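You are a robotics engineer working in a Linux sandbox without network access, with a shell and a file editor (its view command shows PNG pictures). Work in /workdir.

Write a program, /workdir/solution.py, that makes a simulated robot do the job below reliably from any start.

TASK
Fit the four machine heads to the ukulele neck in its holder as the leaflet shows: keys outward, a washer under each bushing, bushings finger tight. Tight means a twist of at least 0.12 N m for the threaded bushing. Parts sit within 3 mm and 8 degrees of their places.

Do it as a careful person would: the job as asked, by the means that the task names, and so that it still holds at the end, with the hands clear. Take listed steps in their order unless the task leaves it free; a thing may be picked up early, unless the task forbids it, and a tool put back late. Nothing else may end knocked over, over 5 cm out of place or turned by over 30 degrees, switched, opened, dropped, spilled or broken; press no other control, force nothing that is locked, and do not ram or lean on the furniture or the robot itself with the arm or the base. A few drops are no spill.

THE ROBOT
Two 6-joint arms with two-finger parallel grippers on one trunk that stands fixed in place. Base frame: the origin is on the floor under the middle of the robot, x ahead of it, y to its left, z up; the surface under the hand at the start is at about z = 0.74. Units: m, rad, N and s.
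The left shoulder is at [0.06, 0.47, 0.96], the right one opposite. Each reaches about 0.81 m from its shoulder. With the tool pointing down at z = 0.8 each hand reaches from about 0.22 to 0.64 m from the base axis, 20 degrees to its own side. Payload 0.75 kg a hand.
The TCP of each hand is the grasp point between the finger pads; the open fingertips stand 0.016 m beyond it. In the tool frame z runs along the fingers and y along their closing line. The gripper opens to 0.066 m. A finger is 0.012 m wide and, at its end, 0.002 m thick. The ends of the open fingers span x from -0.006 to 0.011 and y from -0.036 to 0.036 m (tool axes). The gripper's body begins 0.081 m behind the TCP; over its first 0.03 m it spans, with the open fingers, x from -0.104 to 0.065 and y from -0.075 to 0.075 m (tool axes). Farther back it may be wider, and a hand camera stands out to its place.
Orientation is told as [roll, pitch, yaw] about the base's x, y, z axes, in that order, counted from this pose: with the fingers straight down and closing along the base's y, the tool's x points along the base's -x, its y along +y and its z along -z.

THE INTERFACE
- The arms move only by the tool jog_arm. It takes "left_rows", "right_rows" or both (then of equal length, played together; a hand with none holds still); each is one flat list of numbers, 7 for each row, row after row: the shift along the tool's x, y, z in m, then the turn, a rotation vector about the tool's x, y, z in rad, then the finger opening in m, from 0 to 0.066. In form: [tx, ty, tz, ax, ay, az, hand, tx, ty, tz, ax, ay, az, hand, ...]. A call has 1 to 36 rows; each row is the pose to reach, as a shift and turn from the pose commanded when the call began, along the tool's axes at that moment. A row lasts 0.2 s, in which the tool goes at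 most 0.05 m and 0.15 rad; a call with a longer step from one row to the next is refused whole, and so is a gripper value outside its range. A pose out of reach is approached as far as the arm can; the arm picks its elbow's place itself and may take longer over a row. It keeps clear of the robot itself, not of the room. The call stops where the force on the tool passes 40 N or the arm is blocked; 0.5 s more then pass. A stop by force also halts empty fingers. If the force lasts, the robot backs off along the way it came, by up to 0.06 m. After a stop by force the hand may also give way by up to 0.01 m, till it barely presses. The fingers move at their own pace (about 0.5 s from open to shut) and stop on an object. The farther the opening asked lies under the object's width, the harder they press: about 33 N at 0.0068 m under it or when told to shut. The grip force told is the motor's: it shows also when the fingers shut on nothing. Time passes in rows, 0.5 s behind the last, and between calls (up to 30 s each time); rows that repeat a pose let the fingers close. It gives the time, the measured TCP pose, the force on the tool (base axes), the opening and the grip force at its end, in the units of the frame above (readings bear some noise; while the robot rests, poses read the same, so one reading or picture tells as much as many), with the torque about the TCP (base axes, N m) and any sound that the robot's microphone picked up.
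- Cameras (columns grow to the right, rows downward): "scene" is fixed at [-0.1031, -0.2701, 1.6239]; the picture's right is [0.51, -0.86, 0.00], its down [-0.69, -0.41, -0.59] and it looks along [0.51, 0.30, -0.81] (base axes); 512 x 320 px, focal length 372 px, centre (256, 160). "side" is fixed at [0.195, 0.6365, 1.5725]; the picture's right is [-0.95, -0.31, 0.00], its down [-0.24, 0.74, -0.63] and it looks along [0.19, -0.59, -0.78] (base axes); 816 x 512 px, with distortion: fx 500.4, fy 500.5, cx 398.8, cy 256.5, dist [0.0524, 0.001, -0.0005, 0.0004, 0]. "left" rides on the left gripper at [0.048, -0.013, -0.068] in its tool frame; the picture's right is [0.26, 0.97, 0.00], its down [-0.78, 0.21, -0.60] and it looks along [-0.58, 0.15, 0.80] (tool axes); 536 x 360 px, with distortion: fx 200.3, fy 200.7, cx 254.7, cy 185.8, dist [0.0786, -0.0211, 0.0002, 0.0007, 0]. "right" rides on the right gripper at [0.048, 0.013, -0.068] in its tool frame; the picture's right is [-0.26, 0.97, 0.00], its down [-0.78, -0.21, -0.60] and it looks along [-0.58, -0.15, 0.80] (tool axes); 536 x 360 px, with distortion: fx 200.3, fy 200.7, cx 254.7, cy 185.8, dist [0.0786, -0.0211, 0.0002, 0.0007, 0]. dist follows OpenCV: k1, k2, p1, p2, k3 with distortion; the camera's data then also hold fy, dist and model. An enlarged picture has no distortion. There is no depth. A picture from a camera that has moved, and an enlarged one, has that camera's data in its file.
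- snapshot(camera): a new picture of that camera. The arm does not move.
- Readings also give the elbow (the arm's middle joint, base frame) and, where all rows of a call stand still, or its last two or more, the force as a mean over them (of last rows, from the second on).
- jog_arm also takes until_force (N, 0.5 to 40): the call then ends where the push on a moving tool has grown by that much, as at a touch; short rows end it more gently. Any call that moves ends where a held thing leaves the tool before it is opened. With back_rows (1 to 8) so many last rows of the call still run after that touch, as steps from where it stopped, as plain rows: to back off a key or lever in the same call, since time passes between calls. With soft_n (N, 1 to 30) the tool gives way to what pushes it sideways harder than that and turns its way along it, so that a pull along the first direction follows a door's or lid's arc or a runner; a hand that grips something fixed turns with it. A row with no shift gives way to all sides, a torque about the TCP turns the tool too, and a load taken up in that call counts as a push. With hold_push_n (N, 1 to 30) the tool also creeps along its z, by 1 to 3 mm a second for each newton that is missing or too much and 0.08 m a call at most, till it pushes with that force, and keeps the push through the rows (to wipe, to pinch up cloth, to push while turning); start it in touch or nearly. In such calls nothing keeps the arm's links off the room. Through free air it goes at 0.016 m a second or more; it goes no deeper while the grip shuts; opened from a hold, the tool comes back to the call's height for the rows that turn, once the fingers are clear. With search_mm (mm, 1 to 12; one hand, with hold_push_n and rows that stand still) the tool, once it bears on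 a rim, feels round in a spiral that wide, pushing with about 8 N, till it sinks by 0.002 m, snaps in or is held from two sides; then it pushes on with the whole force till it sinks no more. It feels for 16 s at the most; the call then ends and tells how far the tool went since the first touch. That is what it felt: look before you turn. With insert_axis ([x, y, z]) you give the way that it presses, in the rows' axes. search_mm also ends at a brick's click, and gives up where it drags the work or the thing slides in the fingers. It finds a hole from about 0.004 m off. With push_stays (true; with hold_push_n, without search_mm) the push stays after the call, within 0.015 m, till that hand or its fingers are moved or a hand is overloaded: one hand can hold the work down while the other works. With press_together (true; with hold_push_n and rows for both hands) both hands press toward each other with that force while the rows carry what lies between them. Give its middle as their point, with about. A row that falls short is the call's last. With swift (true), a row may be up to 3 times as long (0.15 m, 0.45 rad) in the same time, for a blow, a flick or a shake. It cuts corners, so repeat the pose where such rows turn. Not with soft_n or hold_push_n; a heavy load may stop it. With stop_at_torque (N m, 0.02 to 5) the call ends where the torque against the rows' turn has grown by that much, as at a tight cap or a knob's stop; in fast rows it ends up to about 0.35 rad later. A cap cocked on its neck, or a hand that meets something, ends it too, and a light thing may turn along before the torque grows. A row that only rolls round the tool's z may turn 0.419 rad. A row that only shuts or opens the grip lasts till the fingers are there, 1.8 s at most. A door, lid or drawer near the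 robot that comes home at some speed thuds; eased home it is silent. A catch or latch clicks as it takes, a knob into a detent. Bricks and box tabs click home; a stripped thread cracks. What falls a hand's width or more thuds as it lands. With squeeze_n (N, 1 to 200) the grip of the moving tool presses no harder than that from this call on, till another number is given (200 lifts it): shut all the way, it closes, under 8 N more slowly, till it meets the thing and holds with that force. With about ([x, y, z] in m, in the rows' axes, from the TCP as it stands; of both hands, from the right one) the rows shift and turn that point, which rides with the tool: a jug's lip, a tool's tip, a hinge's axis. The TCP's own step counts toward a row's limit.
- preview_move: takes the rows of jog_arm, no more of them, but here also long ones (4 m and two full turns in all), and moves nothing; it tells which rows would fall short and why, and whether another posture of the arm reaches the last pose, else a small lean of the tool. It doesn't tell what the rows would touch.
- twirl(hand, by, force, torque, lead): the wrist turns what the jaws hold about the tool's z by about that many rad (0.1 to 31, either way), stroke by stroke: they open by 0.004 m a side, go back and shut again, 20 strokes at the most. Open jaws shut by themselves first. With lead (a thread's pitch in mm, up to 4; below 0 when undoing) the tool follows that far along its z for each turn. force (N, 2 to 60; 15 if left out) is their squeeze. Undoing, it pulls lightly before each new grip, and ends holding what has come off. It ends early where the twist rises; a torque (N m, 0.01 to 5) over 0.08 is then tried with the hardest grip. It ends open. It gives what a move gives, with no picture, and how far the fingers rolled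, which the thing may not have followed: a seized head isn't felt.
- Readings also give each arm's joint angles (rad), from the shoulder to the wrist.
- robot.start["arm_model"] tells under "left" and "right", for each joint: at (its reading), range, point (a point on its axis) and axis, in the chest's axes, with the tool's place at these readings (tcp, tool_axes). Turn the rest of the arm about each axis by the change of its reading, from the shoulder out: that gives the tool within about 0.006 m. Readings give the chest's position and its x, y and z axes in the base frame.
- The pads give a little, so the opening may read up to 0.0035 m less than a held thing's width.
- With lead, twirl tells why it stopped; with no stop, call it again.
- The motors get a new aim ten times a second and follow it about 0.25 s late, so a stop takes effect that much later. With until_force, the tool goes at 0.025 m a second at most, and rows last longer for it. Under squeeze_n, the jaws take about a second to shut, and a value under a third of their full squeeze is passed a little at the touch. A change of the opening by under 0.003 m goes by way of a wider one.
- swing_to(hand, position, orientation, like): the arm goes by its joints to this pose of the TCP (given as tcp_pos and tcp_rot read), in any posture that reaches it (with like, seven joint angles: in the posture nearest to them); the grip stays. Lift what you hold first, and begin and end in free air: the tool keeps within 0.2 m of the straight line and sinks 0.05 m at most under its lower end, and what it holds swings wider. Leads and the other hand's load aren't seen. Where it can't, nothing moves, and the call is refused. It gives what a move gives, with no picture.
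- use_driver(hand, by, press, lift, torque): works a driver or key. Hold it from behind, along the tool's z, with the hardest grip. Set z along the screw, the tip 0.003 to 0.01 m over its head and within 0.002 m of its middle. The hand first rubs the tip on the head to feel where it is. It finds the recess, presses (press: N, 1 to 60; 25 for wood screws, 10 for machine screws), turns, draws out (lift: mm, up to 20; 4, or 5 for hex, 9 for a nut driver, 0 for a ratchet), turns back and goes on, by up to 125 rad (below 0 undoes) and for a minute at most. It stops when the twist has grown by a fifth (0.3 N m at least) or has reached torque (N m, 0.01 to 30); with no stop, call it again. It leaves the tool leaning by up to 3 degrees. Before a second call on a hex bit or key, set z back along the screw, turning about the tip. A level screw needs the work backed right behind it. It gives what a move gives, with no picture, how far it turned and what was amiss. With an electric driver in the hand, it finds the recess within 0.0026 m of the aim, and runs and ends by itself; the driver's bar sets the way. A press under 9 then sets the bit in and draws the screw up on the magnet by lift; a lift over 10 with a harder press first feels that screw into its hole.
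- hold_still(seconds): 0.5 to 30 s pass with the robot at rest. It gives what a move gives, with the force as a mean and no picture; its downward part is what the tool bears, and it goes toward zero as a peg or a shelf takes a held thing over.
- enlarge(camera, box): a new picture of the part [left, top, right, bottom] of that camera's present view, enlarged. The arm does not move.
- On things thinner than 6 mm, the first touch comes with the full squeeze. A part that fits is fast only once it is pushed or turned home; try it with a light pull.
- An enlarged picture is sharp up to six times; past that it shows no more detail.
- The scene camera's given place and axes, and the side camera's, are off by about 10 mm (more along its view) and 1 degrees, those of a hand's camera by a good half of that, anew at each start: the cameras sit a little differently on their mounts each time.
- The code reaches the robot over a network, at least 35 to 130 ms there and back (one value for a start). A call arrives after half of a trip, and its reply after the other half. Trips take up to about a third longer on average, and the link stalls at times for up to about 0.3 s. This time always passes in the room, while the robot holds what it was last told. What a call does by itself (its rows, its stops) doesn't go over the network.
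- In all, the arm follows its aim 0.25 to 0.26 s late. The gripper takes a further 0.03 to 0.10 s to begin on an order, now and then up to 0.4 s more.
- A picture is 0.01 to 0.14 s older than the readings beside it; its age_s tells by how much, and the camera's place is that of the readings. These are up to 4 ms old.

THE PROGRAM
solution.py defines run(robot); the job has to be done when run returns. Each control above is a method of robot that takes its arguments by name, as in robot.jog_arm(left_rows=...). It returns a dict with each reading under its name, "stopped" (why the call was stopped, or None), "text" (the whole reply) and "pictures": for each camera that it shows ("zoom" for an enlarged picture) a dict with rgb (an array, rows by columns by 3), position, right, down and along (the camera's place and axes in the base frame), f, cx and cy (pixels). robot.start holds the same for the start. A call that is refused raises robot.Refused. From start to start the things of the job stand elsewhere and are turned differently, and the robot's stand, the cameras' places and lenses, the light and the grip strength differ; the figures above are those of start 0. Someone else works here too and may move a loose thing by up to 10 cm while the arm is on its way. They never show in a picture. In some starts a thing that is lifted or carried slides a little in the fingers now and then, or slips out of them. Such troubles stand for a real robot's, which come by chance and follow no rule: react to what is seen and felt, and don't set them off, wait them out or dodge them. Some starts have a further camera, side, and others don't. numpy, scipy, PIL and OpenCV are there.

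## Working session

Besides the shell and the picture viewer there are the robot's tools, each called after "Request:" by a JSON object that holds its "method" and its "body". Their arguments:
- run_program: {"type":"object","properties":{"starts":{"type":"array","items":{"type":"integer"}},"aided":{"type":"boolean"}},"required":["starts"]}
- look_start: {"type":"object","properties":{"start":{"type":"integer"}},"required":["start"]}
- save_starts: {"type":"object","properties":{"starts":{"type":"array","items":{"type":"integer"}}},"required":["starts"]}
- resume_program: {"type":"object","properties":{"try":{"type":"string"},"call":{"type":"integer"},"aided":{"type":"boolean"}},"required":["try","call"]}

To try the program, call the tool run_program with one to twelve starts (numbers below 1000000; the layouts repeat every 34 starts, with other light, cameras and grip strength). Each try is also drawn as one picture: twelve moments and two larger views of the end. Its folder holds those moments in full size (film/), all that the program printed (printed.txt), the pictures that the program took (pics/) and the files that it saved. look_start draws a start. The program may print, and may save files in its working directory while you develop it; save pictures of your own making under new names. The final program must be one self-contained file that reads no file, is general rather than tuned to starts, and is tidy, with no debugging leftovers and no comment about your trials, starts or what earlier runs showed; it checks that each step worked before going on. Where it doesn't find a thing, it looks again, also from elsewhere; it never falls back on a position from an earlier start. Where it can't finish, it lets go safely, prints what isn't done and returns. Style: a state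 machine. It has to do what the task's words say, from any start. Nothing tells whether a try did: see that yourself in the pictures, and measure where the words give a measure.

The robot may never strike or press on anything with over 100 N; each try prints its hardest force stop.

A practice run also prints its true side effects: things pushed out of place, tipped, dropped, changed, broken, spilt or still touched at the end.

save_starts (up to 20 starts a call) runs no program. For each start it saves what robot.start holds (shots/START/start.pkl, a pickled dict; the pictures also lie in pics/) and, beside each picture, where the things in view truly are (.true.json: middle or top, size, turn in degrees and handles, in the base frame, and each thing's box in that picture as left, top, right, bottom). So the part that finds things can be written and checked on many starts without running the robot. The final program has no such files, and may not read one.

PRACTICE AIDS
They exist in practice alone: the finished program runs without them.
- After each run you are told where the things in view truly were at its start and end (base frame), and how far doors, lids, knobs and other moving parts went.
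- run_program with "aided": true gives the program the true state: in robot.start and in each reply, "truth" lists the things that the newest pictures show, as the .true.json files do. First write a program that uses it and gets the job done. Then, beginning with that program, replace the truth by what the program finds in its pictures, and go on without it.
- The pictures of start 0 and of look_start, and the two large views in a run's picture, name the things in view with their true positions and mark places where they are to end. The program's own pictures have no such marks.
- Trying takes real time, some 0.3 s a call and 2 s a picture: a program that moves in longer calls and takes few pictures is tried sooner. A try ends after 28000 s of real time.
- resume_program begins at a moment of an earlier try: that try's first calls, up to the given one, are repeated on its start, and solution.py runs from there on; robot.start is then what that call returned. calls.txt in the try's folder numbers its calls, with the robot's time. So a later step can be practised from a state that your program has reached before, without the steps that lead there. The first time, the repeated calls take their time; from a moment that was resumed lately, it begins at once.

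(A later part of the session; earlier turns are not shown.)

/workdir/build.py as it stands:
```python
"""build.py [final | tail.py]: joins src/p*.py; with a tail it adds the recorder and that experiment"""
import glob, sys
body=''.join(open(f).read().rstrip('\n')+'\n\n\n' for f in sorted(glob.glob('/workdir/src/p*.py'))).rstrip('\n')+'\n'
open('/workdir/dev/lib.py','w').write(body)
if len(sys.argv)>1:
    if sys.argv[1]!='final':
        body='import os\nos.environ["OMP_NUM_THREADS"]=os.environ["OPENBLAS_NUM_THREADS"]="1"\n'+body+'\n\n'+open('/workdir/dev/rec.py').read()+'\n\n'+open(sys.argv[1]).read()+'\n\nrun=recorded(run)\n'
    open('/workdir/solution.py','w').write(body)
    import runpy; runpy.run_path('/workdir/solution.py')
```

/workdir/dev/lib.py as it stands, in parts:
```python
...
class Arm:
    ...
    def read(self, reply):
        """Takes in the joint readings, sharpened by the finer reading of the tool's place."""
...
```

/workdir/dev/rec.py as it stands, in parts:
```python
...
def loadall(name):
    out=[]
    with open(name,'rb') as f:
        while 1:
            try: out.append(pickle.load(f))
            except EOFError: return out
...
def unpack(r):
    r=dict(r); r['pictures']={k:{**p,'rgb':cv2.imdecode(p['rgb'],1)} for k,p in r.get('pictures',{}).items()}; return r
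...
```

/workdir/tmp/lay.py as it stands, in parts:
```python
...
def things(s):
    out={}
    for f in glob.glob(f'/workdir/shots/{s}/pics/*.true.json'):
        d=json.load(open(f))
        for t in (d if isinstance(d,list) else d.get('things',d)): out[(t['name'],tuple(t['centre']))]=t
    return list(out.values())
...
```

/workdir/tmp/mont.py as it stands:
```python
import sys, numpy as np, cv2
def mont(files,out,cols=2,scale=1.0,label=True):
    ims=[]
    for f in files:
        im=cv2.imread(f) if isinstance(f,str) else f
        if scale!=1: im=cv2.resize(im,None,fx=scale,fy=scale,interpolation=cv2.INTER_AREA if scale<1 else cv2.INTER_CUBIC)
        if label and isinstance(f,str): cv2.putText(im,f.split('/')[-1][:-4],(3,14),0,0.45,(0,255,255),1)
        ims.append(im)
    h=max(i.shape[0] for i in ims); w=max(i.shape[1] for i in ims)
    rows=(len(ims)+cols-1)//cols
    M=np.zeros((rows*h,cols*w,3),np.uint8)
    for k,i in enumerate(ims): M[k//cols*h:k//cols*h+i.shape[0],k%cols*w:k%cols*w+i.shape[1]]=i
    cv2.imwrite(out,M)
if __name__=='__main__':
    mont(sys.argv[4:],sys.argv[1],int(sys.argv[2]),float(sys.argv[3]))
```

```bash
cd /workdir && cat src/p6_parts.py src/p7_bench.py src/p8_job.py
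```

```text
# ---------------------------------------------------------------------------------------------
# Parts, and the choice of grasps that gets them to their places
# ---------------------------------------------------------------------------------------------

PAD = np.array([3.5, 0, 12]) * MM


def grasp(point, yaw, tilt, depth):
    """The tool pose that has a point between the pads' middles, that far behind their ends."""
    R = attitude(yaw, tilt)
    return pose(np.array(point) * MM - R @ np.array([3.5, 0, 16 - depth]) * MM, R)


def resting(shape, down):
    """The pose of a shape that lies on the origin with that direction of its own downward."""
    R = swing(unit(down), -Z) if down[2] < 0.99 else turn(X * np.pi)
    return pose(-Z * (shape.corners @ R[2]).min(), R)


class Kind:
    """A sort of part: how it may lie, where it is gripped and where it belongs."""

    def __init__(self, name, shape, downs, period, grain, width, points, depths, yaws, tilts, seat, entry):
        self.name, self.shape, self.period, self.grain = name, shape, period * DEG, grain * MM
        self.rests = [resting(shape, down) for down in downs]
        self.width, self.opening = width * MM, min((width + 15) * MM, WIDE)
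        self.seat, self.entry = seat * MM, (entry - seat) * MM
        choices = list(itertools.product(enumerate(points), enumerate(depths), yaws, tilts))
        self.grasps = np.array([grasp(point, yaw * DEG, tilt * DEG, depth) for (_, point), (_, depth), yaw, tilt in choices])
        self.costs = np.array([0.5 * (i + j) for (i, _), (j, _), _, _ in choices])


HEADS = Kind("machine head", HEAD, [-Z, Y, -Y, -X, (0.668, 0, 0.744)], 360, 1.0, 9.9, [(0, 0, 36)], [8],
             range(0, 360, 10), range(-70, 71, 10), PLATE, NEST)
NECKS = Kind("neck", NECK, [-Z], 360, 2.5, 48, [(-157, 0, 15), (-142, 0, 15), (-172, 0, 15)], [9],
             (0, 180), range(-30, 31, 5), PLATE + BODY, PLATE + POST)
WASHERS = Kind("washer", WASHER, [-Z], 10, 0.7, 21, [(0, 0, 0.8)], [2.5],
               range(0, 360, 10), range(-40, 41, 5), PLATE + BODY + HEADSTOCK, PLATE + POST)
BUSHINGS = Kind("bushing", BUSHING, [-Z, Z, Y], 60, 0.7, 17, [(0, 0, 10.2)], [4],
                range(0, 360, 60), range(-180, 180, 10), PLATE + BODY + HEADSTOCK + WASHER_TOP - BARREL, PLATE + POST)


class Part:
    """A part with its pose; once it is fitted, post is the number of its post."""

    def __init__(self, kind, M):
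        self.kind, self.pose, self.post = kind, M, None

    @property
    def body(self):
        return self.kind.shape.solids, self.pose


def effort(arm, tools, gaps, terrain):
    """How awkward each of these tool poses is; infinite where it can't be taken."""
    cost = np.full(tools.shape[:-2], np.inf)
    fit = (tools[..., 2, 2] < -np.cos(56 * DEG)) & (abs(tools[..., 2, 1]) < np.sin(12 * DEG))
    fit[fit] = arm.reaches(tools[fit]) & arm.reaches(shifted(tools[fit], Z * 0.04))
    for gap in gaps:
        fit[fit] = terrain.hand_room(tools[fit], gap, terrain.fine) > 0
    tools = tools[fit]
    cost[fit] = ((np.arccos(-tools[:, 2, 2].clip(-1, 1)) / (30 * DEG)) ** 2 + 10 * abs(tools[:, 2, 1])
                 + np.maximum(norm(arm.wrist(shifted(tools, Z * 0.02))) - 0.56, 0) / 0.03
                 + 0.3 * (1 + (tools[:, :3, 0] * unit(arm.wrist(tools))).sum(1))
                 + 1.5 * (terrain.hand_room(tools, max(gaps), terrain.medium) < 0))
    return cost


def free_spots(terrain, radius, count=12):
    """Places on the table, well apart, where there is room to put a part down."""
    clear = cv2.distanceTransform((terrain.heights <= terrain.table + MM).astype(np.uint8), cv2.DIST_L2, 5) * terrain.GRAIN
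    grid = np.mgrid[0.26:0.56:0.01, -0.36:0.37:0.01].reshape(2, -1).T
    room = clear[tuple(np.round((grid - terrain.LOW) / terrain.GRAIN).astype(int).T)]
    merit = np.where(room > radius, np.minimum(room, radius + 0.03) - 0.15 * norm(grid - [0.33, 0]), -np.inf)
    spots = []
    while len(spots) < count and merit.max() > -np.inf:
        spots.append(np.r_[grid[merit.argmax()], terrain.table])
        merit[norm(grid - spots[-1][:2]) < 0.06] = -np.inf
    return spots


def plan(arms, part, terrain, goals):
    """The next move of a part: an arm, a grasp, a pose and, if that is its place, the post.

    goals lists (post, pose, terrain). Where no grasp suits both ends, the part goes by way of the table.
    """
    kind = part.kind

    def efforts(M, terrain):
        return [effort(arm, M @ kind.grasps, (kind.opening, kind.width), terrain) + kind.costs for arm in arms]

    here = np.array(efforts(part.pose, terrain))
    there = np.array([efforts(M, around) for _, M, around in goals])
    total = here + 2 * there
    if total.min() > 9 and np.isfinite(here.min()):
        rests = [rest for rest in kind.rests if lean(rest) < lean(part.pose) + 10 * DEG]
        stops = [level(spot, yaw) @ rest for spot in free_spots(terrain, kind.shape.size + 0.02) for rest in rests
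                 for yaw in np.arange(0, 2 * np.pi if lean(rest) > 0.1 else kind.period, 30 * DEG)]
        between = np.array([efforts(M, terrain) for M in stops]).reshape(-1, *here.shape)
        onward = 2 * there.min(0)
        for _ in range(4 if stops else 0):
            rest_of_way = between + 4 + (between + onward).min((1, 2), keepdims=True)
            onward = np.minimum(onward, rest_of_way.min(0))
        if stops and (here + rest_of_way).min() < total.min():
            goals, total = [(None, M) for M in stops], here + rest_of_way
    if not np.isfinite(total.min()):
        return None
    goal, arm, grip = np.unravel_index(total.argmin(), total.shape)
    return total.min(), arms[arm], kind.grasps[grip], goals[goal][1], goals[goal][0]
# ---------------------------------------------------------------------------------------------
# The bench: both arms, and what is known of the things on it
# ---------------------------------------------------------------------------------------------


def ring3(radius):
    return np.array(list(itertools.product((-1, 1), (-1, 1), (0, 0.6)))) * radius


class Bench:
    def __init__(self, robot):
        self.arms = [Arm(robot, "left"), Arm(robot, "right")]
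        self.parts, self.fixtures, self.holder, self.out = [], [], None, set(self.arms)

    def loose(self, kind):
        return [part for part in self.parts if part.kind is kind and part.post is None]

    def fitted(self, kind, post):
        return next((part for part in self.parts if part.kind is kind and part.post == post), None)

    def terrain(self, *without):
        without += tuple(arm.part for arm in self.arms)
        bodies = [part.body for part in self.parts if part not in without]
        return Terrain(self.holder[2, 3], bodies + self.fixtures + [(HOLDER.solids + TAIL.solids, self.holder), (PLATFORM, np.eye(4))])

    def travel(self, arm, goal):
        load = carry(arm.held, arm.part.kind.shape.points[::5]) if arm.part else None
        margin = 25 * MM if arm.part and arm.part.kind is NECKS else 12 * MM
        arm.move(*route(arm, goal, self.terrain(), load, margin))

    def park(self, arm):
        if arm in self.out:
            arm.move(shifted(arm.tool, Z * max(0.0, 0.95 - arm.tool[2, 3])),
                     pose((0.3, 0.45 * arm.sign, 1.0), attitude(-0.2 * arm.sign)))
            self.out.remove(arm)

    def use(self, arm):
        for other in self.arms:
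            if other is not arm:
                self.park(other)
        self.out.add(arm)

    def find(self, view, part, within):
        """The fit of a part that lies as it did, near where it did."""
        kind, (x, y, z) = part.kind, part.pose[:3, 3]
        yaws = np.arange(-4, 5) * (0.5 if kind is NECKS else 3) * DEG
        plane = Plan(view, (x - within, y - within), (x + within, y + within), carry(part.pose, kind.shape.middle)[2], kind.grain,
                     200 if kind is NECKS else 90)
        matches = plane.scan(kind.shape, spun(pose(Z * z, part.pose[:3, :3]), yaws), 0.1)
        fits = [Fit([view], kind.shape, M, [2 * MM, 2 * MM, 1.5 * MM, 0.004, 0.004, 0.1],
                    np.array([2, 1.5, 1.2, 1, 0.7]).clip(0.7) * kind.grain / MM) for _, M in matches[:2]]
        return max(fits, key=lambda fit: fit.quality)
# ---------------------------------------------------------------------------------------------
# The job
# ---------------------------------------------------------------------------------------------


class Job(Bench):
    def places(self, kind, post):
        """The poses in which a part may be fitted."""
        if kind is NECKS:
            return [self.holder @ pose(Z * kind.seat)]
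        yaws = [np.sign(POSTS[post][1]) * np.pi / 2] if kind is HEADS else np.arange(0, 360, 15) * DEG
        return [self.holder @ level((*POSTS[post] * MM, kind.seat), yaw) for yaw in yaws]

    def choose(self, kind):
        """The loose part of a kind that is easiest to fit, with its next move."""
        posts = [post for post in range(1 if kind is NECKS else 4) if not self.fitted(kind, post)]
        moves = []
        for part in self.loose(kind):
            goals = [(post, shifted(M, Z * drop), terrain) for post in posts
                     for terrain in [self.terrain(part, self.fitted(HEADS, post) if kind is not NECKS else None)]
                     for drop in [6 * MM * (kind in (WASHERS, BUSHINGS))] for M in self.places(kind, post)]
            move = plan(self.arms, part, self.terrain(part), goals)
            if move:
                moves.append((*move, part))
        if not moves:
            raise Setback(f"no {kind.name} can be gripped")
        return min(moves, key=lambda move: move[0])[1:]

    def pick(self, arm, part, grip):
        kind = part.kind
        self.use(arm)
        arm.grip(kind.opening)
        self.travel(arm, shifted(part.pose @ grip, Z * 0.06))
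        arm.move(shifted(part.pose @ grip, Z * 0.03), pace=0.01)
        view = arm.look(carry(part.pose, kind.shape.corners * 1.5 + 0))
        fit = self.find(view, part, 0.02)
        log('found', kind.name, round(fit.quality, 2), fmt(inverse(part.pose) @ fit.pose)); snap('found', view, (kind.shape, fit.pose))  #dev
        part.pose = fit.pose
        goal = part.pose @ grip
        arm.move(shifted(goal, Z * 0.015), goal, pace=0.008)
        arm.hover(carry(goal, PAD), PAD, 0.7 * MM, 1.0 * MM, 8)
        arm.grip(0.0)
        log('gap', arm.gap, fmt(inverse(goal) @ arm.tool))  #dev
        if abs(arm.gap + 1.5 * MM - kind.width) > 2.5 * MM:
            raise Setback(f"the fingers missed the {kind.name}")
        arm.part, arm.held = part, inverse(arm.tool) @ part.pose
        arm.move(shifted(arm.tool, Z * 0.02), pace=0.01)
        self.check_hold(arm, arm.look(carry(arm.tool @ arm.held, kind.shape.corners * 1.3)))

    def check_hold(self, arm, view):
        """Measures how the part sits in the fingers."""
        kind = arm.part.kind
        fit = Fit([view], kind.shape, arm.tool @ arm.held, [2 * MM, 1 * MM, 1.5 * MM, 1 * DEG, 4 * DEG, 3 * DEG],
                  [2.5, 2, 1.5, 1, 0.7, 0.5, 0.5], arm.tool[:3, :3])
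        log('inhand', round(fit.quality, 2), arm.gap, fmt(inverse(arm.tool @ arm.held) @ fit.pose)); snap('inhand', view, (kind.shape, fit.pose))  #dev
        arm.held = inverse(arm.tool) @ fit.pose
        view.blockers.append((kind.shape.solids, fit.pose))

    def sight_place(self, arm, goal, post):
        """Looks at the held part and at its place; returns the goal as seen."""
        kind = arm.part.kind
        view = arm.look(np.vstack([carry(goal, ring3(0.045)), carry(arm.tool @ arm.held, kind.shape.corners)]))
        self.check_hold(arm, view)
        if kind is HEADS:
            view.blockers += [part.body for part in self.parts if part.post is not None]
            fit = Fit([view], HOLDER, self.holder, [1.5 * MM] * 3 + [0.4 * DEG] * 3, [3, 2, 1.5, 1, 0.7, 0.5, 0.5])
            log('holder', round(fit.quality, 2), round(fit.length, 2), fmt(inverse(self.holder) @ fit.pose))  #dev
            return pose((fit.pose @ inverse(self.holder) @ goal)[:3, 3], goal[:3, :3])
        neck, head = self.fitted(NECKS, 0), self.fitted(HEADS, post)
        around = [part.body for part in self.parts if part.post is not None and part not in (neck, head)]
        view.blockers += around + [head.body]
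        fit = Fit([view], NECK, neck.pose, [1.5 * MM] * 3 + [0.4 * DEG] * 3, [3, 2, 1.5, 1, 0.7, 0.5, 0.5])
        log('neck', round(fit.quality, 2), round(fit.length, 2), fmt(inverse(neck.pose) @ fit.pose))  #dev
        view.blockers[-1] = NECK.solids, fit.pose
        guess = fit.pose @ inverse(neck.pose) @ head.pose
        seen = Fit([view], HEAD, guess, [0.7 * MM, 0.7 * MM, 0.2 * MM, 0.3 * DEG, 0.3 * DEG, 2 * DEG], [1.5, 1, 0.7, 0.5, 0.5])
        log('post', round(seen.quality, 2), round(seen.length, 2), fmt(inverse(guess) @ seen.pose)); snap('post', view, (HEAD, seen.pose), (NECK, fit.pose))  #dev
        return pose(carry(seen.pose, Z * POST * MM) - Z * kind.entry, goal[:3, :3])

    def line_up(self, arm, goal, post, height, within):
        """Brings the held part to rest at some height right over its place, and returns that place."""
        if norm((arm.tool @ arm.held - goal)[:2, 3]) > 0.015:
            self.travel(arm, shifted(goal, Z * (arm.part.kind.entry + 0.025)) @ inverse(arm.held))
        arm.move(shifted(goal, Z * (arm.part.kind.entry + 0.008)) @ inverse(arm.held), pace=0.008)
        seen = self.sight_place(arm, goal, post)
        arm.move(shifted(seen, Z * (arm.part.kind.entry + 0.003)) @ inverse(arm.held), pace=0.008)
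        if height < arm.part.kind.entry:
            arm.hover(seen[:3, 3] + Z * (arm.part.kind.entry + 0.003), arm.held[:3, 3], 0.6 * MM, 2 * MM)
            arm.move(shifted(seen, Z * height) @ inverse(arm.held), pace=0.005)
        arm.hover(seen[:3, 3] + Z * height, arm.held[:3, 3], 0.8 * MM)
        seen = self.sight_place(arm, goal, post)
        arm.hover(seen[:3, 3] + Z * height, arm.held[:3, 3], within)
        return seen

    def put(self, arm, goal, post):
        part, kind = arm.part, arm.part.kind
        goal = shifted(goal, Z * (self.holder[2, 3] + kind.seat - goal[2, 3]))
        tips = (carry(inverse(arm.held), hand_points(round(kind.width, 3))[0])[:, 2]).min()
        height = 2 * MM - tips if kind is WASHERS else kind.entry + 2.5 * MM
        for attempt in range(6):
            seen = self.line_up(arm, goal, post, height, (0.3 if kind is WASHERS else 0.5) * MM)
            if kind is WASHERS:
                break
            arm.sink(arm.held[:3, 3], 10 * MM)
            log('sunk', ((arm.tool @ arm.held)[:3, 3] - seen[:3, 3]) * 1000)  #dev
            if (arm.tool @ arm.held)[2, 3] - seen[2, 3] < kind.entry - 3.5 * MM:
                break
            arm.move(shifted(arm.tool, Z * 0.012), pace=0.004)
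        log('in', ((arm.tool @ arm.held)[:3, 3] - seen[:3, 3]) * 1000, 'height', height * 1000)  #dev
        arm.grip(kind.opening)
        arm.part = None
        arm.move(shifted(arm.tool, Z * 0.025), pace=0.008)
        view = arm.look(carry(goal, ring3(0.045 if kind is HEADS else 0.024)))
        if kind is not HEADS:
            head = Fit([view], POST_TOP, self.fitted(HEADS, post).pose, [1 * MM, 1 * MM, 0.2 * MM, 0.003, 0.003, 0.003], [2, 1.5, 1, 0.7, 0.5, 0.4])
            log('post top', round(head.quality, 2), (head.pose - seen)[:2, 3] * 1000)  #dev
            view.blockers.append((POST_TOP.solids, head.pose))
        fit = Fit([view], kind.shape, seen, [1 * MM] * 2 + [3 * MM, 2 * DEG, 2 * DEG, 5 * DEG], [3, 2, 1.5, 1, 0.7, 0.5])
        log('placed', round(fit.quality, 2), fmt(inverse(seen) @ fit.pose)); snap('placed', view, (kind.shape, fit.pose), *[(POST_TOP, head.pose) for _ in range(kind is not HEADS)]); kind is HEADS or log('off post', (fit.pose - head.pose)[:3, 3] * 1000)  #dev
        part.pose, part.post = pose(goal[:3, 3], fit.pose[:3, :3]), post

    def put_down(self, arm, goal):
        part = arm.part
        self.travel(arm, shifted(goal, Z * 0.04) @ inverse(arm.held))
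        arm.move(shifted(goal, Z * 0.008) @ inverse(arm.held), pace=0.008)
        self.check_hold(arm, arm.look(carry(arm.tool @ arm.held, part.kind.shape.corners * 1.3)))
        arm.move(goal @ inverse(arm.held), pace=0.004, learn=0)
        log('down', fmt(inverse(goal) @ arm.tool @ arm.held))  #dev
        arm.grip(part.kind.opening)
        part.pose, arm.part = goal, None
        arm.move(shifted(arm.tool, Z * 0.035), pace=0.01)

    def put_neck(self, arm, goal):
        part, other = arm.part, self.arms[1 - self.arms.index(arm)]
        heads = [self.fitted(HEADS, post) for post in range(4)]
        self.travel(arm, shifted(goal, Z * (NECKS.entry + 0.02)) @ inverse(arm.held))
        arm.move(shifted(goal, Z * (NECKS.entry + 0.008)) @ inverse(arm.held), pace=0.008)
        target = goal[:3, 3] + Z * 0.02
        bearing = heading(target - other.chain.shoulder)
        tools = np.array([vantage(other, target, 0.2, bearing + yaw * DEG, tilt * DEG, 14 * DEG)
                          for yaw in range(-40, 41, 10) for tilt in range(0, 45, 5)])
        tools = tools[other.reaches(tools, 0.005) & (tools[:, 1, 3] < target[1] - 0.04)]
        self.out.add(other)
        other.grip(WIDE)
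        self.travel(other, tools[tools[:, 2, 2].argmin()])
        for height in (NECKS.entry + 0.004, NECKS.entry + 0.004, NECKS.entry - 0.006, 0.012, 0.012, 0.0, None):
            M = arm.tool @ arm.held
            view = other.look(np.vstack([carry(M, NECK.solids[0].corners), carry(self.holder, HOLDER.solids[1].corners)]))
            view.blockers += [(hand_solids(arm.gap) + PALM, arm.tool)]
            neck = Fit([view], NECK, M, [3 * MM] * 3 + [1 * DEG] * 3, [6, 5, 4, 3, 2, 1.5, 1, 0.7, 0.7])
            view.blockers += [(NECK.solids, neck.pose)] + [head.body for head in heads]
            holder = Fit([view], HOLDER, self.holder, [1.5 * MM] * 3 + [0.3 * DEG] * 3, [3, 2, 1.5, 1, 0.7, 0.7])
            own = arm.look(carry(M, NECK.corners[NECK.corners[:, 0] > -0.2]))
            mine = Fit([own], NECK, M, [2 * MM] * 3 + [1 * DEG] * 3, [4, 3, 2, 1.5, 1, 0.7, 0.7])
            seen = self.holder @ inverse(holder.pose) @ neck.pose
            log('neck %.2f holder %.2f own %.2f' % (neck.quality, holder.quality, mine.quality), 'off', fmt(inverse(goal) @ seen), 'own', fmt(inverse(goal) @ mine.pose), 'belief', fmt(inverse(goal) @ M))  #dev
            snap('neck', view, (NECK, neck.pose), (HOLDER, holder.pose)); snap('own', own, (NECK, mine.pose))  #dev
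            arm.held = inverse(arm.tool) @ seen
            if height is None:
                break
            arm.move(shifted(goal, Z * height) @ inverse(arm.held), pace=0.004, learn=float(height > NECKS.entry))
            if height > NECKS.entry or height == 0.012:
                arm.hover(goal[:3, 3] + Z * height, arm.held[:3, 3], 0.6 * MM)
        arm.grip(WIDE)
        arm.part, part.pose, part.post = None, seen, 0
        arm.move(shifted(arm.tool, Z * 0.04), pace=0.01)
        view = other.look(np.vstack([carry(M, NECK.solids[0].corners), carry(self.holder, HOLDER.solids[1].corners)]))
        view.blockers += [head.body for head in heads]
        neck = Fit([view], NECK, goal, [3 * MM] * 3 + [1 * DEG] * 3, [6, 5, 4, 3, 2, 1.5, 1, 0.7, 0.7])
        view.blockers += [(NECK.solids, neck.pose)]
        holder = Fit([view], HOLDER, self.holder, [1.5 * MM] * 3 + [0.3 * DEG] * 3, [3, 2, 1.5, 1, 0.7, 0.7])
        seen = self.holder @ inverse(holder.pose) @ neck.pose
        log('let go', neck.quality, holder.quality, fmt(inverse(goal) @ seen)); snap('neck', view, (NECK, neck.pose), (HOLDER, holder.pose))  #dev
        part.pose = level((*seen[:2, 3], goal[2, 3]), heading(seen[:, 0]))
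```

```bash
cd /workdir && cat dev/rec.py dev/exlib.py dev/ex2.py dev/e9.py dev/e10.py dev/e11.py dev/dv.py tmp/lay.py
```

```text
import pickle, time, traceback, sys
np.set_printoptions(suppress=True,linewidth=200,precision=2)
cv2.setNumThreads(1)
_log=None; _rec=None
def log(*a):
    print(f'[{_rec.n if _rec else 0}]',*a,file=_log or sys.stdout,flush=True)
def keep(name,data):
    with open(name+'.pkl','ab') as f: pickle.dump(data,f)
def loadall(name):
    out=[]
    with open(name,'rb') as f:
        while 1:
            try: out.append(pickle.load(f))
            except EOFError: return out
def _pack(r):
    r=dict(r); r['pictures']={k:{**p,'rgb':cv2.imencode('.png',np.ascontiguousarray(p['rgb']),[16,1])[1]} for k,p in r.get('pictures',{}).items()}; return r
def unpack(r):
    r=dict(r); r['pictures']={k:{**p,'rgb':cv2.imdecode(p['rgb'],1)} for k,p in r.get('pictures',{}).items()}; return r
class Recorder:
    def __init__(s,robot):
        s.robot=robot; s.start=robot.start; s.Refused=robot.Refused; s.n=0; s.last=robot.start; keep('rec',('start',{},_pack(robot.start)))
    def __getattr__(s,name):
        def call(**kw):
            try: r=getattr(s.robot,name)(**kw)
            except s.Refused as e:
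                log('REFUSED',name,e); keep('rec',(name,kw,None)); raise
            s.n+=1; keep('rec',(name,kw,_pack(r))); s.last=r
            if r.get('stopped'): log('stopped:',r['stopped'])
            return r
        return call
class Replay:
    class Refused(Exception): pass
    class End(BaseException): pass
    def __init__(s,path,end=10**9):
        global _rec
        s.L=loadall(path+'/rec.pkl'); s.start=unpack(s.L[0][2]); s.n=0; s.k=0; s.end=end; _rec=s
    def __getattr__(s,name):
        def call(**kw):
            s.k+=1
            if s.k>=len(s.L) or s.n>=s.end: raise s.End()
            n,k,r=s.L[s.k]
            if n!=name: print('diverged',n,name); raise s.End()
            if r is None: raise s.Refused()
            s.n+=1; s.last=r; return unpack(r)
        return call
def recorded(f):
    def go(robot):
        global _log,_rec
        _log=open('log.txt','w'); _rec=Recorder(robot); t=time.time()
        try: f(_rec)
        except Exception as e: print('EXC',repr(e)); traceback.print_exc(file=_log)
        log('end; real',round(time.time()-t),'cpu',round(time.process_time()))
    return go
def sights(arm,point,distances,terrain,tilts=(-15,0,15,30,42),offs=(15,),margin=25*MM):
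    bearing=heading(point-arm.chain.shoulder)
    T=np.array([vantage(arm,point,d,bearing+y*DEG,t*DEG,o*DEG) for d in distances for y in range(-140,141,20) for t in tilts for o in offs])
    return T[arm.reaches(T,0.005)&(terrain.hand_room(T,WIDE)>margin)]
def varied(arm,T,count):
    F=np.c_[T[:,:3,3]*8,T[:,:3,2]*3,[arm.twist(M)*0.6 for M in T]]
    ch=[norm(F-F.mean(0)).argmin()]
    while len(ch)<min(count,len(T)): ch.append(norm(F[:,None]-F[ch]).min(1).argmax())
    return T[ch[:1]+sorted(ch[1:],key=lambda i:F[i,-1])]
def travel(arm,goal,terrain,**k):
    return arm.move(*route(arm,goal,terrain,**k))
def park(arm):
    g=pose((0.3,0.45*arm.sign,1.0),attitude(-0.2*arm.sign))
    arm.move(shifted(arm.tool,Z*max(0,0.95-arm.tool[2,3])),g)
def blk(x0,x1,y0,y1,z1): return prism(box(x0,x1,y0,y1),0,z1)
PLATFORM0=([blk(-200,165,-800,800,145)],pose((0,0,0.74)))
def truth(robot,name):
    return [t for t in robot.start['truth'] if t['name']==name]
def truthblocks(robot):
    return [([prism(oblong(t['size'][0]*500,t['size'][1]*500),0,(t['foot_top_z'][1]-.74)*1000)],level((*t['centre'][:2],0.74),t['yaw']*DEG)) for t in robot.start['truth']]
def calibrate(robot,count=7):
    L,R=arms=[Arm(robot,s) for s in('left','right')]
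    park(R)
    L.move(vantage(L,np.array([0.47,0.05,0.76]),0.33,-0.2,5*DEG,25*DEG),opening=WIDE); v=L.look()
    m=Plan(v,(0.3,-0.25),(0.7,0.25),0.764,2.5*MM).scan(HOLDER,spun(pose((0,0,.74)),np.arange(-130,-50,4)*DEG),0.1)
    H=m[0][1]; log('holder',[round(x[0],2) for x in m[:3]],H[:3,3]*1000)
    cal=Calibration(arms,H)
    walls=[blk(H[0,3]*1000+60+k*10,1000,-800,800,60+k*27) for k in range(9)]
    ter=Terrain(0.79,[PLATFORM0,(walls,pose((0,0,0.74)))])
    for arm in arms:
        T=varied(arm,sights(arm,cal.holder[:3,3]+Z*NEST*MM,(0.17,0.22,0.28),ter,offs=(14,24)),count)
        for k,g in enumerate(T):
            travel(arm,g,ter); H=cal.holder
            v=arm.look(carry(H,HOLDER.solids[1].corners*(1.7 if k<2 else 1.05)))
            m=Plan(v,H[:2,3]-0.05,H[:2,3]+0.05,H[2,3]+NEST*MM,2.5*MM).scan(HOLDER,[M for dz in ((-.012,0,.012) if k<2 else (0,)) for M in spun(pose((0,0,H[2,3]+dz)),heading(H[:,0])+np.arange(-12,13,3)*DEG)],0.1)
            f=Fit([v],HOLDER,m[0][1],[0.02]*3+[0.1]*3,[8,6,6,5,5,4,4,3,3,2,1.5,1,0.7,0.7])
            e=six(inverse(H)@f.pose)
            if f.quality>0.5: cal.add(arm,v,f)
            log(arm.side,k,'score %.2f q %.2f len %.2f'%(m[0][0],f.quality,f.length),e[:3]*1000,e[3:]/DEG,'miss',norm(g[:3,3]-arm.tool[:3,3]).round(4))
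        park(arm)
    log('chi',[round(float(norm(cal.misses(cal.values,s))),1) for s in cal.sightings]); log(cal.values[:3]*1000,cal.values[3]/DEG)
    for a in arms: log(a.calibration[:10]/DEG,a.calibration[10:13]*1000,a.calibration[13:]/DEG)
    return L,R,cal,walls
def shot(arm,tag,pts=None):
    v=arm.look(pts); keep('views',dict(tag=tag,side=arm.side,pic=dict(rgb=cv2.imencode('.png',v.rgb)[1],f=v.f,cx=v.centre[0]+.5,cy=v.centre[1]+.5),camera=v.camera,tool=arm.tool,gap=arm.gap,q=arm.q,n=_rec.n)); return v
def cube(p,r): return np.array(p)+np.array(list(itertools.product((-1,1),repeat=3)))*r

def state(arm,cal,H):
    keep('state',dict(n=_rec.n,H=H,cal=[a.calibration for a in cal.arms],command=[a.command for a in cal.arms],opening=[a.opening for a in cal.arms],mount=[a.mount for a in cal.arms]))
def fmt(M): return '%s mm %s deg'%(np.round(M[:3,3]*1000,2),np.round(turn_vector(M[:3,:3])/DEG,2))
def snap(name,v,*pairs):
    im=v.rgb[...,::-1].copy()
    for (shape,M),col in zip(pairs,((0,255,0),(0,0,255),(255,200,0),(255,0,255))):
        P=carry(M,shape.points[shape.seen(carry(inverse(M),v.camera[:3,3]))]); P=P[v.shows(P)]
        for u in v.pixels(P): cv2.circle(im,(int(u[0]*16),int(u[1]*16)),10,col,-1,cv2.LINE_AA,4)
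    cv2.imwrite('v%03d_%s.jpg'%(_rec.n,name),im)
def grasp(point,yaw,tilt,pad):
    R=attitude(yaw,tilt); return pose(np.array(point)*MM-R@np.array(pad)*MM,R)
def ok(arm,T,gap,ter,up=0.04,fine=True):
    U=T.copy(); U[:,2,3]+=up
    return arm.reaches(T)&arm.reaches(U)&(ter.hand_room(T,gap,ter.fine)>0.5*MM)
def headpose(t): 
    y=(t['yaw']+90)*DEG; return level((t['centre'][0]-0.017*np.cos(y),t['centre'][1]-0.017*np.sin(y),0.74),y)
exec(open('/workdir/dev/exlib.py').read())
KINDS=dict(H=HEADS,N=NECKS,W=WASHERS,B=BUSHINGS)
def checkpoint(job,name):
    kn={v:k for k,v in KINDS.items()}
    d=dict(n=_rec.n+getattr(job,'n0',0),name=name,holder=job.holder,parts=[(kn[p.kind],p.pose,p.post) for p in job.parts],out=[a.side for a in job.out],
      fixtures=[([(s.lower,s.upper) for s in so],M) for so,M in job.fixtures],
      arms=[dict({k:getattr(a,k) for k in('calibration','command','lead','opening','mount','held','q','lens')},part=job.parts.index(a.part) if a.part else None) for a in job.arms])
    keep('ck',d); log('CHECKPOINT',name,d['n'])
def restore(robot,run,name):
    d=[d for d in loadall('/workdir/runs/%s/ck.pkl'%run) if d['name']==name][-1]
    import copy
    class R0: start=unpack(loadall('/workdir/runs/%s/rec.pkl'%run)[0][2])
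    st=robot.start; st.setdefault('pictures',{})
    for a,s in zip(d['arms'],('left','right')): st['pictures'][s]=a['lens']
    for k in('arm_model','chest position','chest axes'): st.setdefault(k,R0.start.get(k))
    job=Job(robot); job.n0=d['n']; job.holder=d['holder']; job.parts=[]
    for k,M,post in d['parts']: job.parts.append(Part(KINDS[k],M)); job.parts[-1].post=post
    job.fixtures=[([Solid(*s) for s in so],M) for so,M in d['fixtures']]; job.out={a for a in job.arms if a.side in d['out']}
    for a,e in zip(job.arms,d['arms']):
        log('resume dq',(a.q-e['q'])*1000)
        for k in('calibration','command','lead','opening','mount','held'): setattr(a,k,e[k])
        a.part=None if e['part'] is None else job.parts[e['part']]
    return job
def aided_setup(robot):
    L,R,cal,walls=calibrate(robot,6); job=Job.__new__(Job); job.arms=[L,R]; job.holder=H=cal.holder; z0=H[2,3]; job.out=set(); job.parts=[]
    job.fixtures=[(walls[3:],pose((0.05,0,0.74)))]
    for t in robot.start['truth']:
        c=np.array([*t['centre'][:2],z0]); y=t['yaw']*DEG; n=t['name']
        if n=='machine head': P=headpose(t); P[2,3]=z0; job.parts.append(Part(HEADS,P))
        if n=='washer': job.parts.append(Part(WASHERS,level(c+Z*0.018,0)))
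        if n=='threaded bushing': job.parts.append(Part(BUSHINGS,level(c,y+30*DEG)))
        if 'neck' in n: job.parts.append(Part(NECKS,level(c,y)@pose((0.156,0,0))))
        if n=='washer board': job.fixtures.append((BOARD.solids,level(c,y)))
    return job
def doall(job,kind,n=4):
    for k in range(10):
        if sum(p.kind is kind and p.post is not None for p in job.parts)>=n: break
        t=time.process_time(); arm,grip,goal,post,part=job.choose(kind)
        log('PLAN',kind.name,arm.side,'post',post,'from',part.pose[:3,3]*1000,'to',goal[:3,3]*1000,'tilt %.0f twist %.0f/%.0f cpu %.1f'%(np.arcsin((goal@grip)[2,0])/DEG,arm.twist(part.pose@grip)/DEG,arm.twist(goal@grip)/DEG,time.process_time()-t))
        job.pick(arm,part,grip)
        job.put_down(arm,goal) if post is None else job.put_neck(arm,goal) if kind is NECKS else job.put(arm,goal,post)
exec(open('/workdir/dev/ex2.py').read())
def hexlook(job,arm,post,M,tag):
    view=arm.look(carry(M,ring3(0.02)))
    f=Fit([view],BUSHING,M,[1*MM,1*MM,3*MM,1*DEG,1*DEG,10*DEG],[2.5,2,1.5,1,0.7,0.5]); snap(tag,view,(BUSHING,f.pose)); return f
def run(robot):
    job=restore(robot,'023_start0','washers'); kind=BUSHINGS
    arm,grip,goal,post,part=job.choose(kind); job.pick(arm,part,grip)
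    goal=shifted(goal,Z*(job.holder[2,3]+kind.seat-goal[2,3]))
    off=lambda:((arm.tool@arm.held)[:3,3]-seen[:3,3])*1000
    for k in range(4):
        seen=job.line_up(arm,goal,post,kind.entry+2.5*MM,0.5*MM)
        seen=shifted(seen,[0,-0.8*MM,0]); arm.hover(seen[:3,3]+Z*(kind.entry+2.5*MM),arm.held[:3,3],0.5*MM)
        arm.sink(arm.held[:3,3],8*MM); log('sunk',off())
        if off()[2]<kind.entry*1000-3: break
        arm.move(shifted(arm.tool,Z*.01),pace=.004)
    for k in range(5):
        z=off()[2]; arm.move(shifted(seen,Z*(z-5)*MM)@inverse(arm.held),pace=0.003,learn=0); log('down',off(),robot.last[arm.side+'_force'])
        if z-off()[2]<2: break
    hexlook(job,arm,post,arm.tool@arm.held,'held')
    arm.grip(0.028); M=arm.tool@arm.held; arm.part=None; part.post=post; part.pose=M
    f=hexlook(job,arm,post,M,'free'); log('free',f.quality,fmt(inverse(seen)@f.pose)); part.pose=f.pose
    checkpoint(job,'b1')
exec(open('/workdir/dev/ex2.py').read())
def hexlook(job,arm,post,M,tag):
    view=arm.look(carry(M,ring3(0.02)))
    f=Fit([view],BUSHING,M,[1*MM,1*MM,3*MM,1*DEG,1*DEG,10*DEG],[2.5,2,1.5,1,0.7,0.5]); snap(tag,view,(BUSHING,f.pose)); return f
def run(robot):
    job=restore(robot,'024_start0','b1'); kind=BUSHINGS; arm=job.arms[1]; part=[p for p in job.parts if p.kind is kind and p.post is not None][0]
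    seat=job.holder[2,3]+kind.seat
    yaw0=heading(-arm.tool[:3,0]); tilt=12*DEG; P=part.pose[:3,3].copy()
    def tool(a): return pose(P)@grasp((0,0,10.7),yaw0+a*DEG,tilt,(3.5,0,16-3.5))
    def arc(a,b): return arm.path([tool(t) for t in np.linspace(a,b,int(abs(a-b)/7.5)+1)[1:]],0.04)
    pad=np.array([3.5,0,12.5])*MM; a=0
    for k in range(45):
        arm.hover(P+Z*10.7*MM,pad,1.2*MM,0.9*MM,6)
        m0=(carry(arm.tool,pad)-P-Z*10.7*MM)*1000
        J=arc(a,-30); J=[arm.command-arm.lead]*2+J+J[-1:]; st=''
        try: arm.drive(J,[0.0]*len(J),learn=0,squeeze_n=15,stop_at_torque=0.25)
        except Setback as e: st=str(e)[:60]
        r=robot.last; yaw=wrap(heading(-arm.tool[:3,0])-yaw0)/DEG
        log('STROKE',k,'start',m0,'end',(carry(arm.tool,pad)-P-Z*10.7*MM)*1000,'yaw %.1f gap %.1f'%(yaw,arm.gap*1000),r['right_torque'][2],r['right_force'],r['right_grasp_force'],st)
        a=yaw+60 if not st else 30
        J=arc(yaw,a); J=[arm.command-arm.lead]*2+J+J[-1:]
        arm.drive(J,[0.028]*len(J))
        if k%3==0 or st:
            f=hexlook(job,arm,0,level(P,yaw0+yaw*DEG),'hex'); log('HEX %.2f'%f.quality,(f.pose[:3,3]-P)*1000,'above seat %.2f yaw %.1f'%((f.pose[2,3]-seat)*1000,wrap(heading(f.pose[:,0])-yaw0,60*DEG)/DEG)); P[2]=f.pose[2,3]
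        if st or abs(yaw+30)>5: break
    checkpoint(job,'t1')
exec(open('/workdir/dev/ex2.py').read())
def run(robot):
    arms=[Arm(robot,s) for s in('left','right')]
    for a in arms: park(a)
    for name in ('scene','side'):
        if name not in robot.start['pictures']: continue
        p=robot.start['pictures'][name]; v=View(p,camera_pose(p)); size=v.size.astype(float)
        def shot(pts):
            px=np.clip(v.pixels(pts),0,size); half=size/2*np.clip((np.ptp(px,axis=0)/size).max(),1/6,1); mid=np.clip((px.min(0)+px.max(0))/2,half,size-half)
            robot.enlarge(camera=name,box=[int(round(u)) for u in (*(mid-half),*(mid+half))])
        shot(at(box(180,800,-400,450),740)); shot(np.vstack([at(box(500,900,-200,550),z) for z in (740,1010)]))
        for x in (180,380,580):
            for y in (-400,-200,0,200): shot(np.vstack([at(box(x-15,x+215,y-15,y+215),z) for z in (740,790)]))
import os
os.environ["OMP_NUM_THREADS"]=os.environ["OPENBLAS_NUM_THREADS"]="1"
import sys; sys.path[:0]=['/workdir/dev','/workdir/tmp']
os.system('python3 /workdir/build.py')
exec(compile(open('/workdir/dev/lib.py').read(),'/workdir/dev/lib.py','exec'))
exec(open('/workdir/dev/rec.py').read())
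from mont import mont
def draw(v,shape,M,im=None,col=(0,255,0),k=1,r=12):
    im=cv2.resize(v.rgb[...,::-1].copy(),None,fx=k,fy=k,interpolation=cv2.INTER_CUBIC) if im is None else im
    if shape is None: return im
    P=carry(M,shape.points[shape.seen(carry(inverse(M),v.camera[:3,3]))]); P=P[v.shows(P)]
    for u in v.pixels(P): cv2.circle(im,(int((u[0]+.5)*k*16-8),int((u[1]+.5)*k*16-8)),r,col,-1,cv2.LINE_AA,4)
    return im
def masked(v):
    g=np.dstack(np.meshgrid(np.arange(0,v.size[0],3),np.arange(0,v.size[1],3))).reshape(-1,2)
    h=v.hidden(carry(v.camera,np.c_[(g-v.centre)/v.f,np.ones(len(g))]*0.3)); im=v.rgb[...,::-1].copy(); im[g[h,1],g[h,0]]=(0,0,255); return im
def loadviews(run):
    out={}
    for d in loadall(run+'/views.pkl'):
        v=View({**d['pic'],'rgb':cv2.imdecode(d['pic']['rgb'],1)},d['camera'],[(hand_solids(d['gap']),d['tool'])]); v.d=d; out.setdefault(d['tag'],[]).append(v)
    return out
def bgr(v): return v.rgb[...,::-1].copy()
def ba(make,p,groups,reaches,fixed=(),slack=(0.7*MM,0.15*DEG),level_sd=0.3*DEG):
    """groups: [(views, pose)]; every view gets its own small correction"""
    names=list(p); x=np.array([p[k] for k in names],float); free=[i for i,k in enumerate(names) if k not in fixed]; n=len(free)
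    def E(x):
        so,li,_=make(**dict(zip(names,x))); return np.vstack([s.edges() for s in so]+list(li))
    Ms=[M for _,M in groups]; own=[[np.zeros(6) for v in vs] for vs,_ in groups]
    mv=lambda M,s:pose(M[:3,3]+s[:3],turn(s[3:])@M[:3,:3]); P=np.diag(1/np.repeat(slack,3)**2)
    for reach in np.array(reaches)*MM:
        sh=Shape(*make(**dict(zip(names,x)))); pts=lambda e:e[sh.index,:3]+(e[sh.index,3:6]-e[sh.index,:3])*sh.share[:,None]
        dS=np.array([(pts(E(x+np.eye(len(x))[i]*1e-2))-sh.points)/1e-2 for i in free])
        N=n+6*len(Ms); H=np.diag(np.r_[np.full(n,(MM/reach)**2*0.5),np.tile([1e5]*3+[1/level_sd**2]*2+[100],len(Ms))]); g=np.zeros(N); back=[]; good=tot=0
        for gi,(vs,_) in enumerate(groups):
            for vi,v in enumerate(vs):
                M=mv(Ms[gi],own[gi][vi]); J,off,found,ln=v.edges(sh,M,reach)
                if not len(J): continue
                idx=sh.seen(carry(inverse(M),v.camera[:3,3])); idx=idx[v.shows(carry(M,sh.points[idx]))]
                K=np.zeros((len(J),N)); K[:,:n]=np.einsum('pnk,nk->np',dS[:,idx],J[:,:3]@M[:3,:3]); K[:,n+6*gi:n+6*gi+6]=J
                w=found*ln/(1+(off/(0.5*reach))**2)**2/(2*MM*(0.3*reach)**2); good+=(found*ln*(abs(off)<reach/2)).sum(); tot+=ln.sum()
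                A=np.linalg.inv(J.T*w@J+P); B=J.T*w@K; b=J.T@(w*off)-P@own[gi][vi]
                H+=K.T*w@K-B.T@A@B; g+=K.T@(w*off)-B.T@A@b; back.append((gi,vi,A,B,b))
        d=np.linalg.solve(H,g); x[free]+=d[:n]; Ms=[mv(M,d[n+6*i:n+6*i+6]) for i,M in enumerate(Ms)]
        for gi,vi,A,B,b in back: own[gi][vi]+=A@(b-B@d)
    p=dict(zip(names,np.round(x,2).tolist())); print('good %.2f'%(good/tot),p)
    for M,o in zip(Ms,own): print(' at',M[:3,3]*1000,'z axis',M[:3,2]*57.3,'rms',np.sqrt(np.mean(np.square(o),0))*([1000]*3+[57.3]*3))
    return p,Shape(*make(**p)),[[mv(M,s) for s in o] for M,o in zip(Ms,own)],Ms
def ortho(v,M,x0,x1,y0,y1,z,k):
    g=np.dstack(np.meshgrid(np.arange(x0,x1,1/k),np.arange(y0,y1,1/k))); P=carry(M,np.dstack([g,np.full(g.shape[:2],z)])*MM)
    im=sample(bgr(v),v.pixels(P)); im[~v.shows(P.reshape(-1,3),0).reshape(g.shape[:2])]=0
    for x in range(-500,500,10):
        if x0<x<x1: im[:8+8*(x%50==0),int((x-x0)*k)]=(0,255,0); x%50 or cv2.putText(im,str(x),(int((x-x0)*k)+2,26),0,.4,(0,255,0))
        if y0<x<y1: im[int((x-y0)*k),:8+8*(x%50==0)]=(0,255,0); x%50 or cv2.putText(im,str(x),(18,int((x-y0)*k)),0,.4,(0,255,0))
    return im
def seek(vs,shape,rests,p,z,spread=[2*MM]*2+[1*MM,.01,.01,.2],r=0.02,grain=0.7):
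    c=[]
    for v in vs: c+=Plan(v,np.array(p[:2])-r,np.array(p[:2])+r,z,grain*MM).scan(shape,rests,0.05)[:1]
    print(' scores',np.round([x[0] for x in c],2))
    f=max((Fit(vs,shape,x[1],spread,[2,1.5,1,.7]) for x in c),key=lambda f:f.quality); print(' q',round(f.quality,2)); return f.pose
import json,glob,numpy as np,cv2
def things(s):
    out={}
    for f in glob.glob(f'/workdir/shots/{s}/pics/*.true.json'):
        d=json.load(open(f))
        for t in (d if isinstance(d,list) else d.get('things',d)): out[(t['name'],tuple(t['centre']))]=t
    return list(out.values())
if __name__=='__main__':
    ims=[]
    for s in range(20):
        im=np.full((400,300,3),255,np.uint8); P=lambda x,y:(int((0.5-y)*400),int((0.8-x)*400))
        im=np.full((270,380,3),255,np.uint8)
        for t in things(s):
            c=np.array(t['centre'][:2]); y=np.radians(t['yaw']); R=np.array([[np.cos(y),-np.sin(y)],[np.sin(y),np.cos(y)]])
            q=[P(*(c+R@(np.array(t['size'][:2])*k/2))) for k in ((1,1),(1,-1),(-1,-1),(-1,1))]
            col={'machine head':(255,0,0),'threaded bushing':(0,0,255)}.get(t['name'],(0,120,0))
            cv2.polylines(im,[np.array(q)],True,col,1)
            if t['tilt']>5: cv2.putText(im,str(t['tilt']),P(*c),0,.4,(0,0,0))
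        for y in (0.47,-0.47): cv2.circle(im,P(0.06,y),int(0.58*400),(200,200,200),1)
        cv2.putText(im,str(s),(5,15),0,.5,(0,0,0)); cv2.rectangle(im,(0,0),(379,269),(0,0,0)); ims.append(im)
    cv2.imwrite('/workdir/tmp/lay.png',np.vstack([np.hstack(ims[i:i+4]) for i in range(0,20,4)]))
```

```bash
cd /workdir && ls runs | tail -14 && cat > tmp/s1.py <<'E'
exec(open('dev/dv.py').read())
import glob
from lay import things
for d in sorted(glob.glob('runs/027_start*')):
    L=loadall(d+'/rec.pkl'); print(d,len(L),[ (n,k.get('camera')) for n,k,r in L if n=='enlarge'][::14], list(L[0][2]['pictures']))
L=loadall('runs/027_start3/rec.pkl')
E=[unpack(r)['pictures']['zoom'] for n,k,r in L if n=='enlarge']
for p in E[:16]: print(p['rgb'].shape,round(p['f']),end='; ')
for t in things(3): print(t)
ims=[E[0]['rgb'][...,::-1],E[1]['rgb'][...,::-1]]
cv2.imwrite('tmp/a.png',np.vstack([cv2.resize(i,(1024,640)) for i in ims]))
E
python3 tmp/s1.py
```

```text
025_start0
026_start0
027_start10
027_start12
027_start15
027_start16
027_start2
027_start3
027_start4
027_start41
027_start42
027_start47
027_start5
027_start52
runs/027_start10 31 [('enlarge', 'scene'), ('enlarge', 'side')] ['scene', 'right', 'left', 'side']
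runs/027_start12 31 [('enlarge', 'scene'), ('enlarge', 'side')] ['scene', 'right', 'left', 'side']
runs/027_start15 31 [('enlarge', 'scene'), ('enlarge', 'side')] ['scene', 'right', 'left', 'side']
runs/027_start16 31 [('enlarge', 'scene'), ('enlarge', 'side')] ['scene', 'right', 'left', 'side']
runs/027_start2 31 [('enlarge', 'scene'), ('enlarge', 'side')] ['scene', 'right', 'left', 'side']
runs/027_start3 31 [('enlarge', 'scene'), ('enlarge', 'side')] ['scene', 'right', 'left', 'side']
runs/027_start4 31 [('enlarge', 'scene'), ('enlarge', 'side')] ['scene', 'right', 'left', 'side']
runs/027_start41 31 [('enlarge', 'scene'), ('enlarge', 'side')] ['scene', 'right', 'left', 'side']
runs/027_start42 31 [('enlarge', 'scene'), ('enlarge', 'side')] ['scene', 'right', 'left', 'side']
runs/027_start47 31 [('enlarge', 'scene'), ('enlarge', 'side')] ['scene', 'right', 'left', 'side']
runs/027_start5 31 [('enlarge', 'scene'), ('enlarge', 'side')] ['scene', 'right', 'left', 'side']
runs/027_start52 31 [('enlarge', 'scene'), ('enlarge', 'side')] ['scene', 'right', 'left', 'side']
(320, 512, 3) 509; (320, 512, 3) 616; (320, 512, 3) 1217; (320, 512, 3) 995; (320, 512, 3) 1115; (320, 512, 3) 1310; (320, 512, 3) 1026; (320, 512, 3) 1220; (320, 512, 3) 1427; (320, 512, 3) 1637; (320, 512, 3) 1320; (320, 512, 3) 1533; (320, 512, 3) 1748; (320, 512, 3) 1970; (510, 816, 3) 751; (510, 816, 3) 576; {'name': 'machine head', 'centre': [0.395, -0.065, 0.765], 'size': [0.03, 0.058, 0.05], 'yaw': 102.0, 'tilt': 0, 'foot_top_z': [0.74, 0.79], 'box': [176, 82, 200, 125]}
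{'name': 'machine head', 'centre': [0.56, -0.092, 0.765], 'size': [0.03, 0.058, 0.05], 'yaw': 151.0, 'tilt': 0, 'foot_top_z': [0.74, 0.79], 'box': [171, 182, 185, 202]}
{'name': 'machine head', 'centre': [0.457, -0.135, 0.765], 'size': [0.03, 0.058, 0.05], 'yaw': 111.0, 'tilt': 0, 'foot_top_z': [0.74, 0.79], 'box': [128, 111, 156, 137]}
{'name': 'machine head', 'centre': [0.419, -0.217, 0.765], 'size': [0.03, 0.058, 0.05], 'yaw': 43.0, 'tilt': 0, 'foot_top_z': [0.74, 0.79], 'box': [49, 74, 102, 110]}
{'name': 'bass ukulele neck', 'centre': [0.267, 0.272, 0.754], 'size': [0.446, 0.082, 0.028], 'yaw': -83.0, 'tilt': 0, 'foot_top_z': [0.74, 0.768], 'box': [274, 7, 541, 108]}
{'name': 'washer', 'centre': [0.265, -0.083, 0.759], 'size': [0.021, 0.021, 0.002], 'yaw': -90.0, 'tilt': 0, 'foot_top_z': [0.758, 0.76]}
{'name': 'washer', 'centre': [0.265, -0.128, 0.759], 'size': [0.021, 0.021, 0.002], 'yaw': -90.0, 'tilt': 0, 'foot_top_z': [0.758, 0.76]}
{'name': 'washer', 'centre': [0.265, -0.173, 0.759], 'size': [0.021, 0.021, 0.002], 'yaw': -90.0, 'tilt': 0, 'foot_top_z': [0.758, 0.76]}
{'name': 'washer', 'centre': [0.265, -0.218, 0.759], 'size': [0.021, 0.021, 0.002], 'yaw': -90.0, 'tilt': 0, 'foot_top_z': [0.758, 0.76]}
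{'name': 'threaded bushing', 'centre': [0.391, -0.124, 0.749], 'size': [0.017, 0.02, 0.014], 'yaw': -108.0, 'tilt': 90, 'foot_top_z': [0.736, 0.761], 'box': [141, 82, 156, 96]}
{'name': 'threaded bushing', 'centre': [0.503, -0.059, 0.747], 'size': [0.017, 0.02, 0.014], 'yaw': -141.0, 'tilt': 0, 'foot_top_z': [0.74, 0.753], 'box': [187, 160, 192, 169]}
{'name': 'threaded bushing', 'centre': [0.21, -0.13, 0.747], 'size': [0.017, 0.02, 0.014], 'yaw': -22.0, 'tilt': 0, 'foot_top_z': [0.74, 0.753]}
{'name': 'threaded bushing', 'centre': [0.498, -0.228, 0.747], 'size': [0.017, 0.02, 0.014], 'yaw': 106.0, 'tilt': 0, 'foot_top_z': [0.74, 0.753], 'box': [78, 133, 94, 143]}
{'name': 'washer board', 'centre': [0.29, -0.15, 0.749], 'size': [0.18, 0.11, 0.018], 'yaw': -90.0, 'tilt': 0, 'foot_top_z': [0.74, 0.758], 'box': [43, -4, 199, 69]}
{'name': 'leaflet', 'centre': [0.733, 0.086, 0.873], 'size': [0.42, 0.193, 0.265], 'yaw': -98.0, 'tilt': 0, 'foot_top_z': [0.74, 1.005], 'box': [83, 202, 332, 375]}
```

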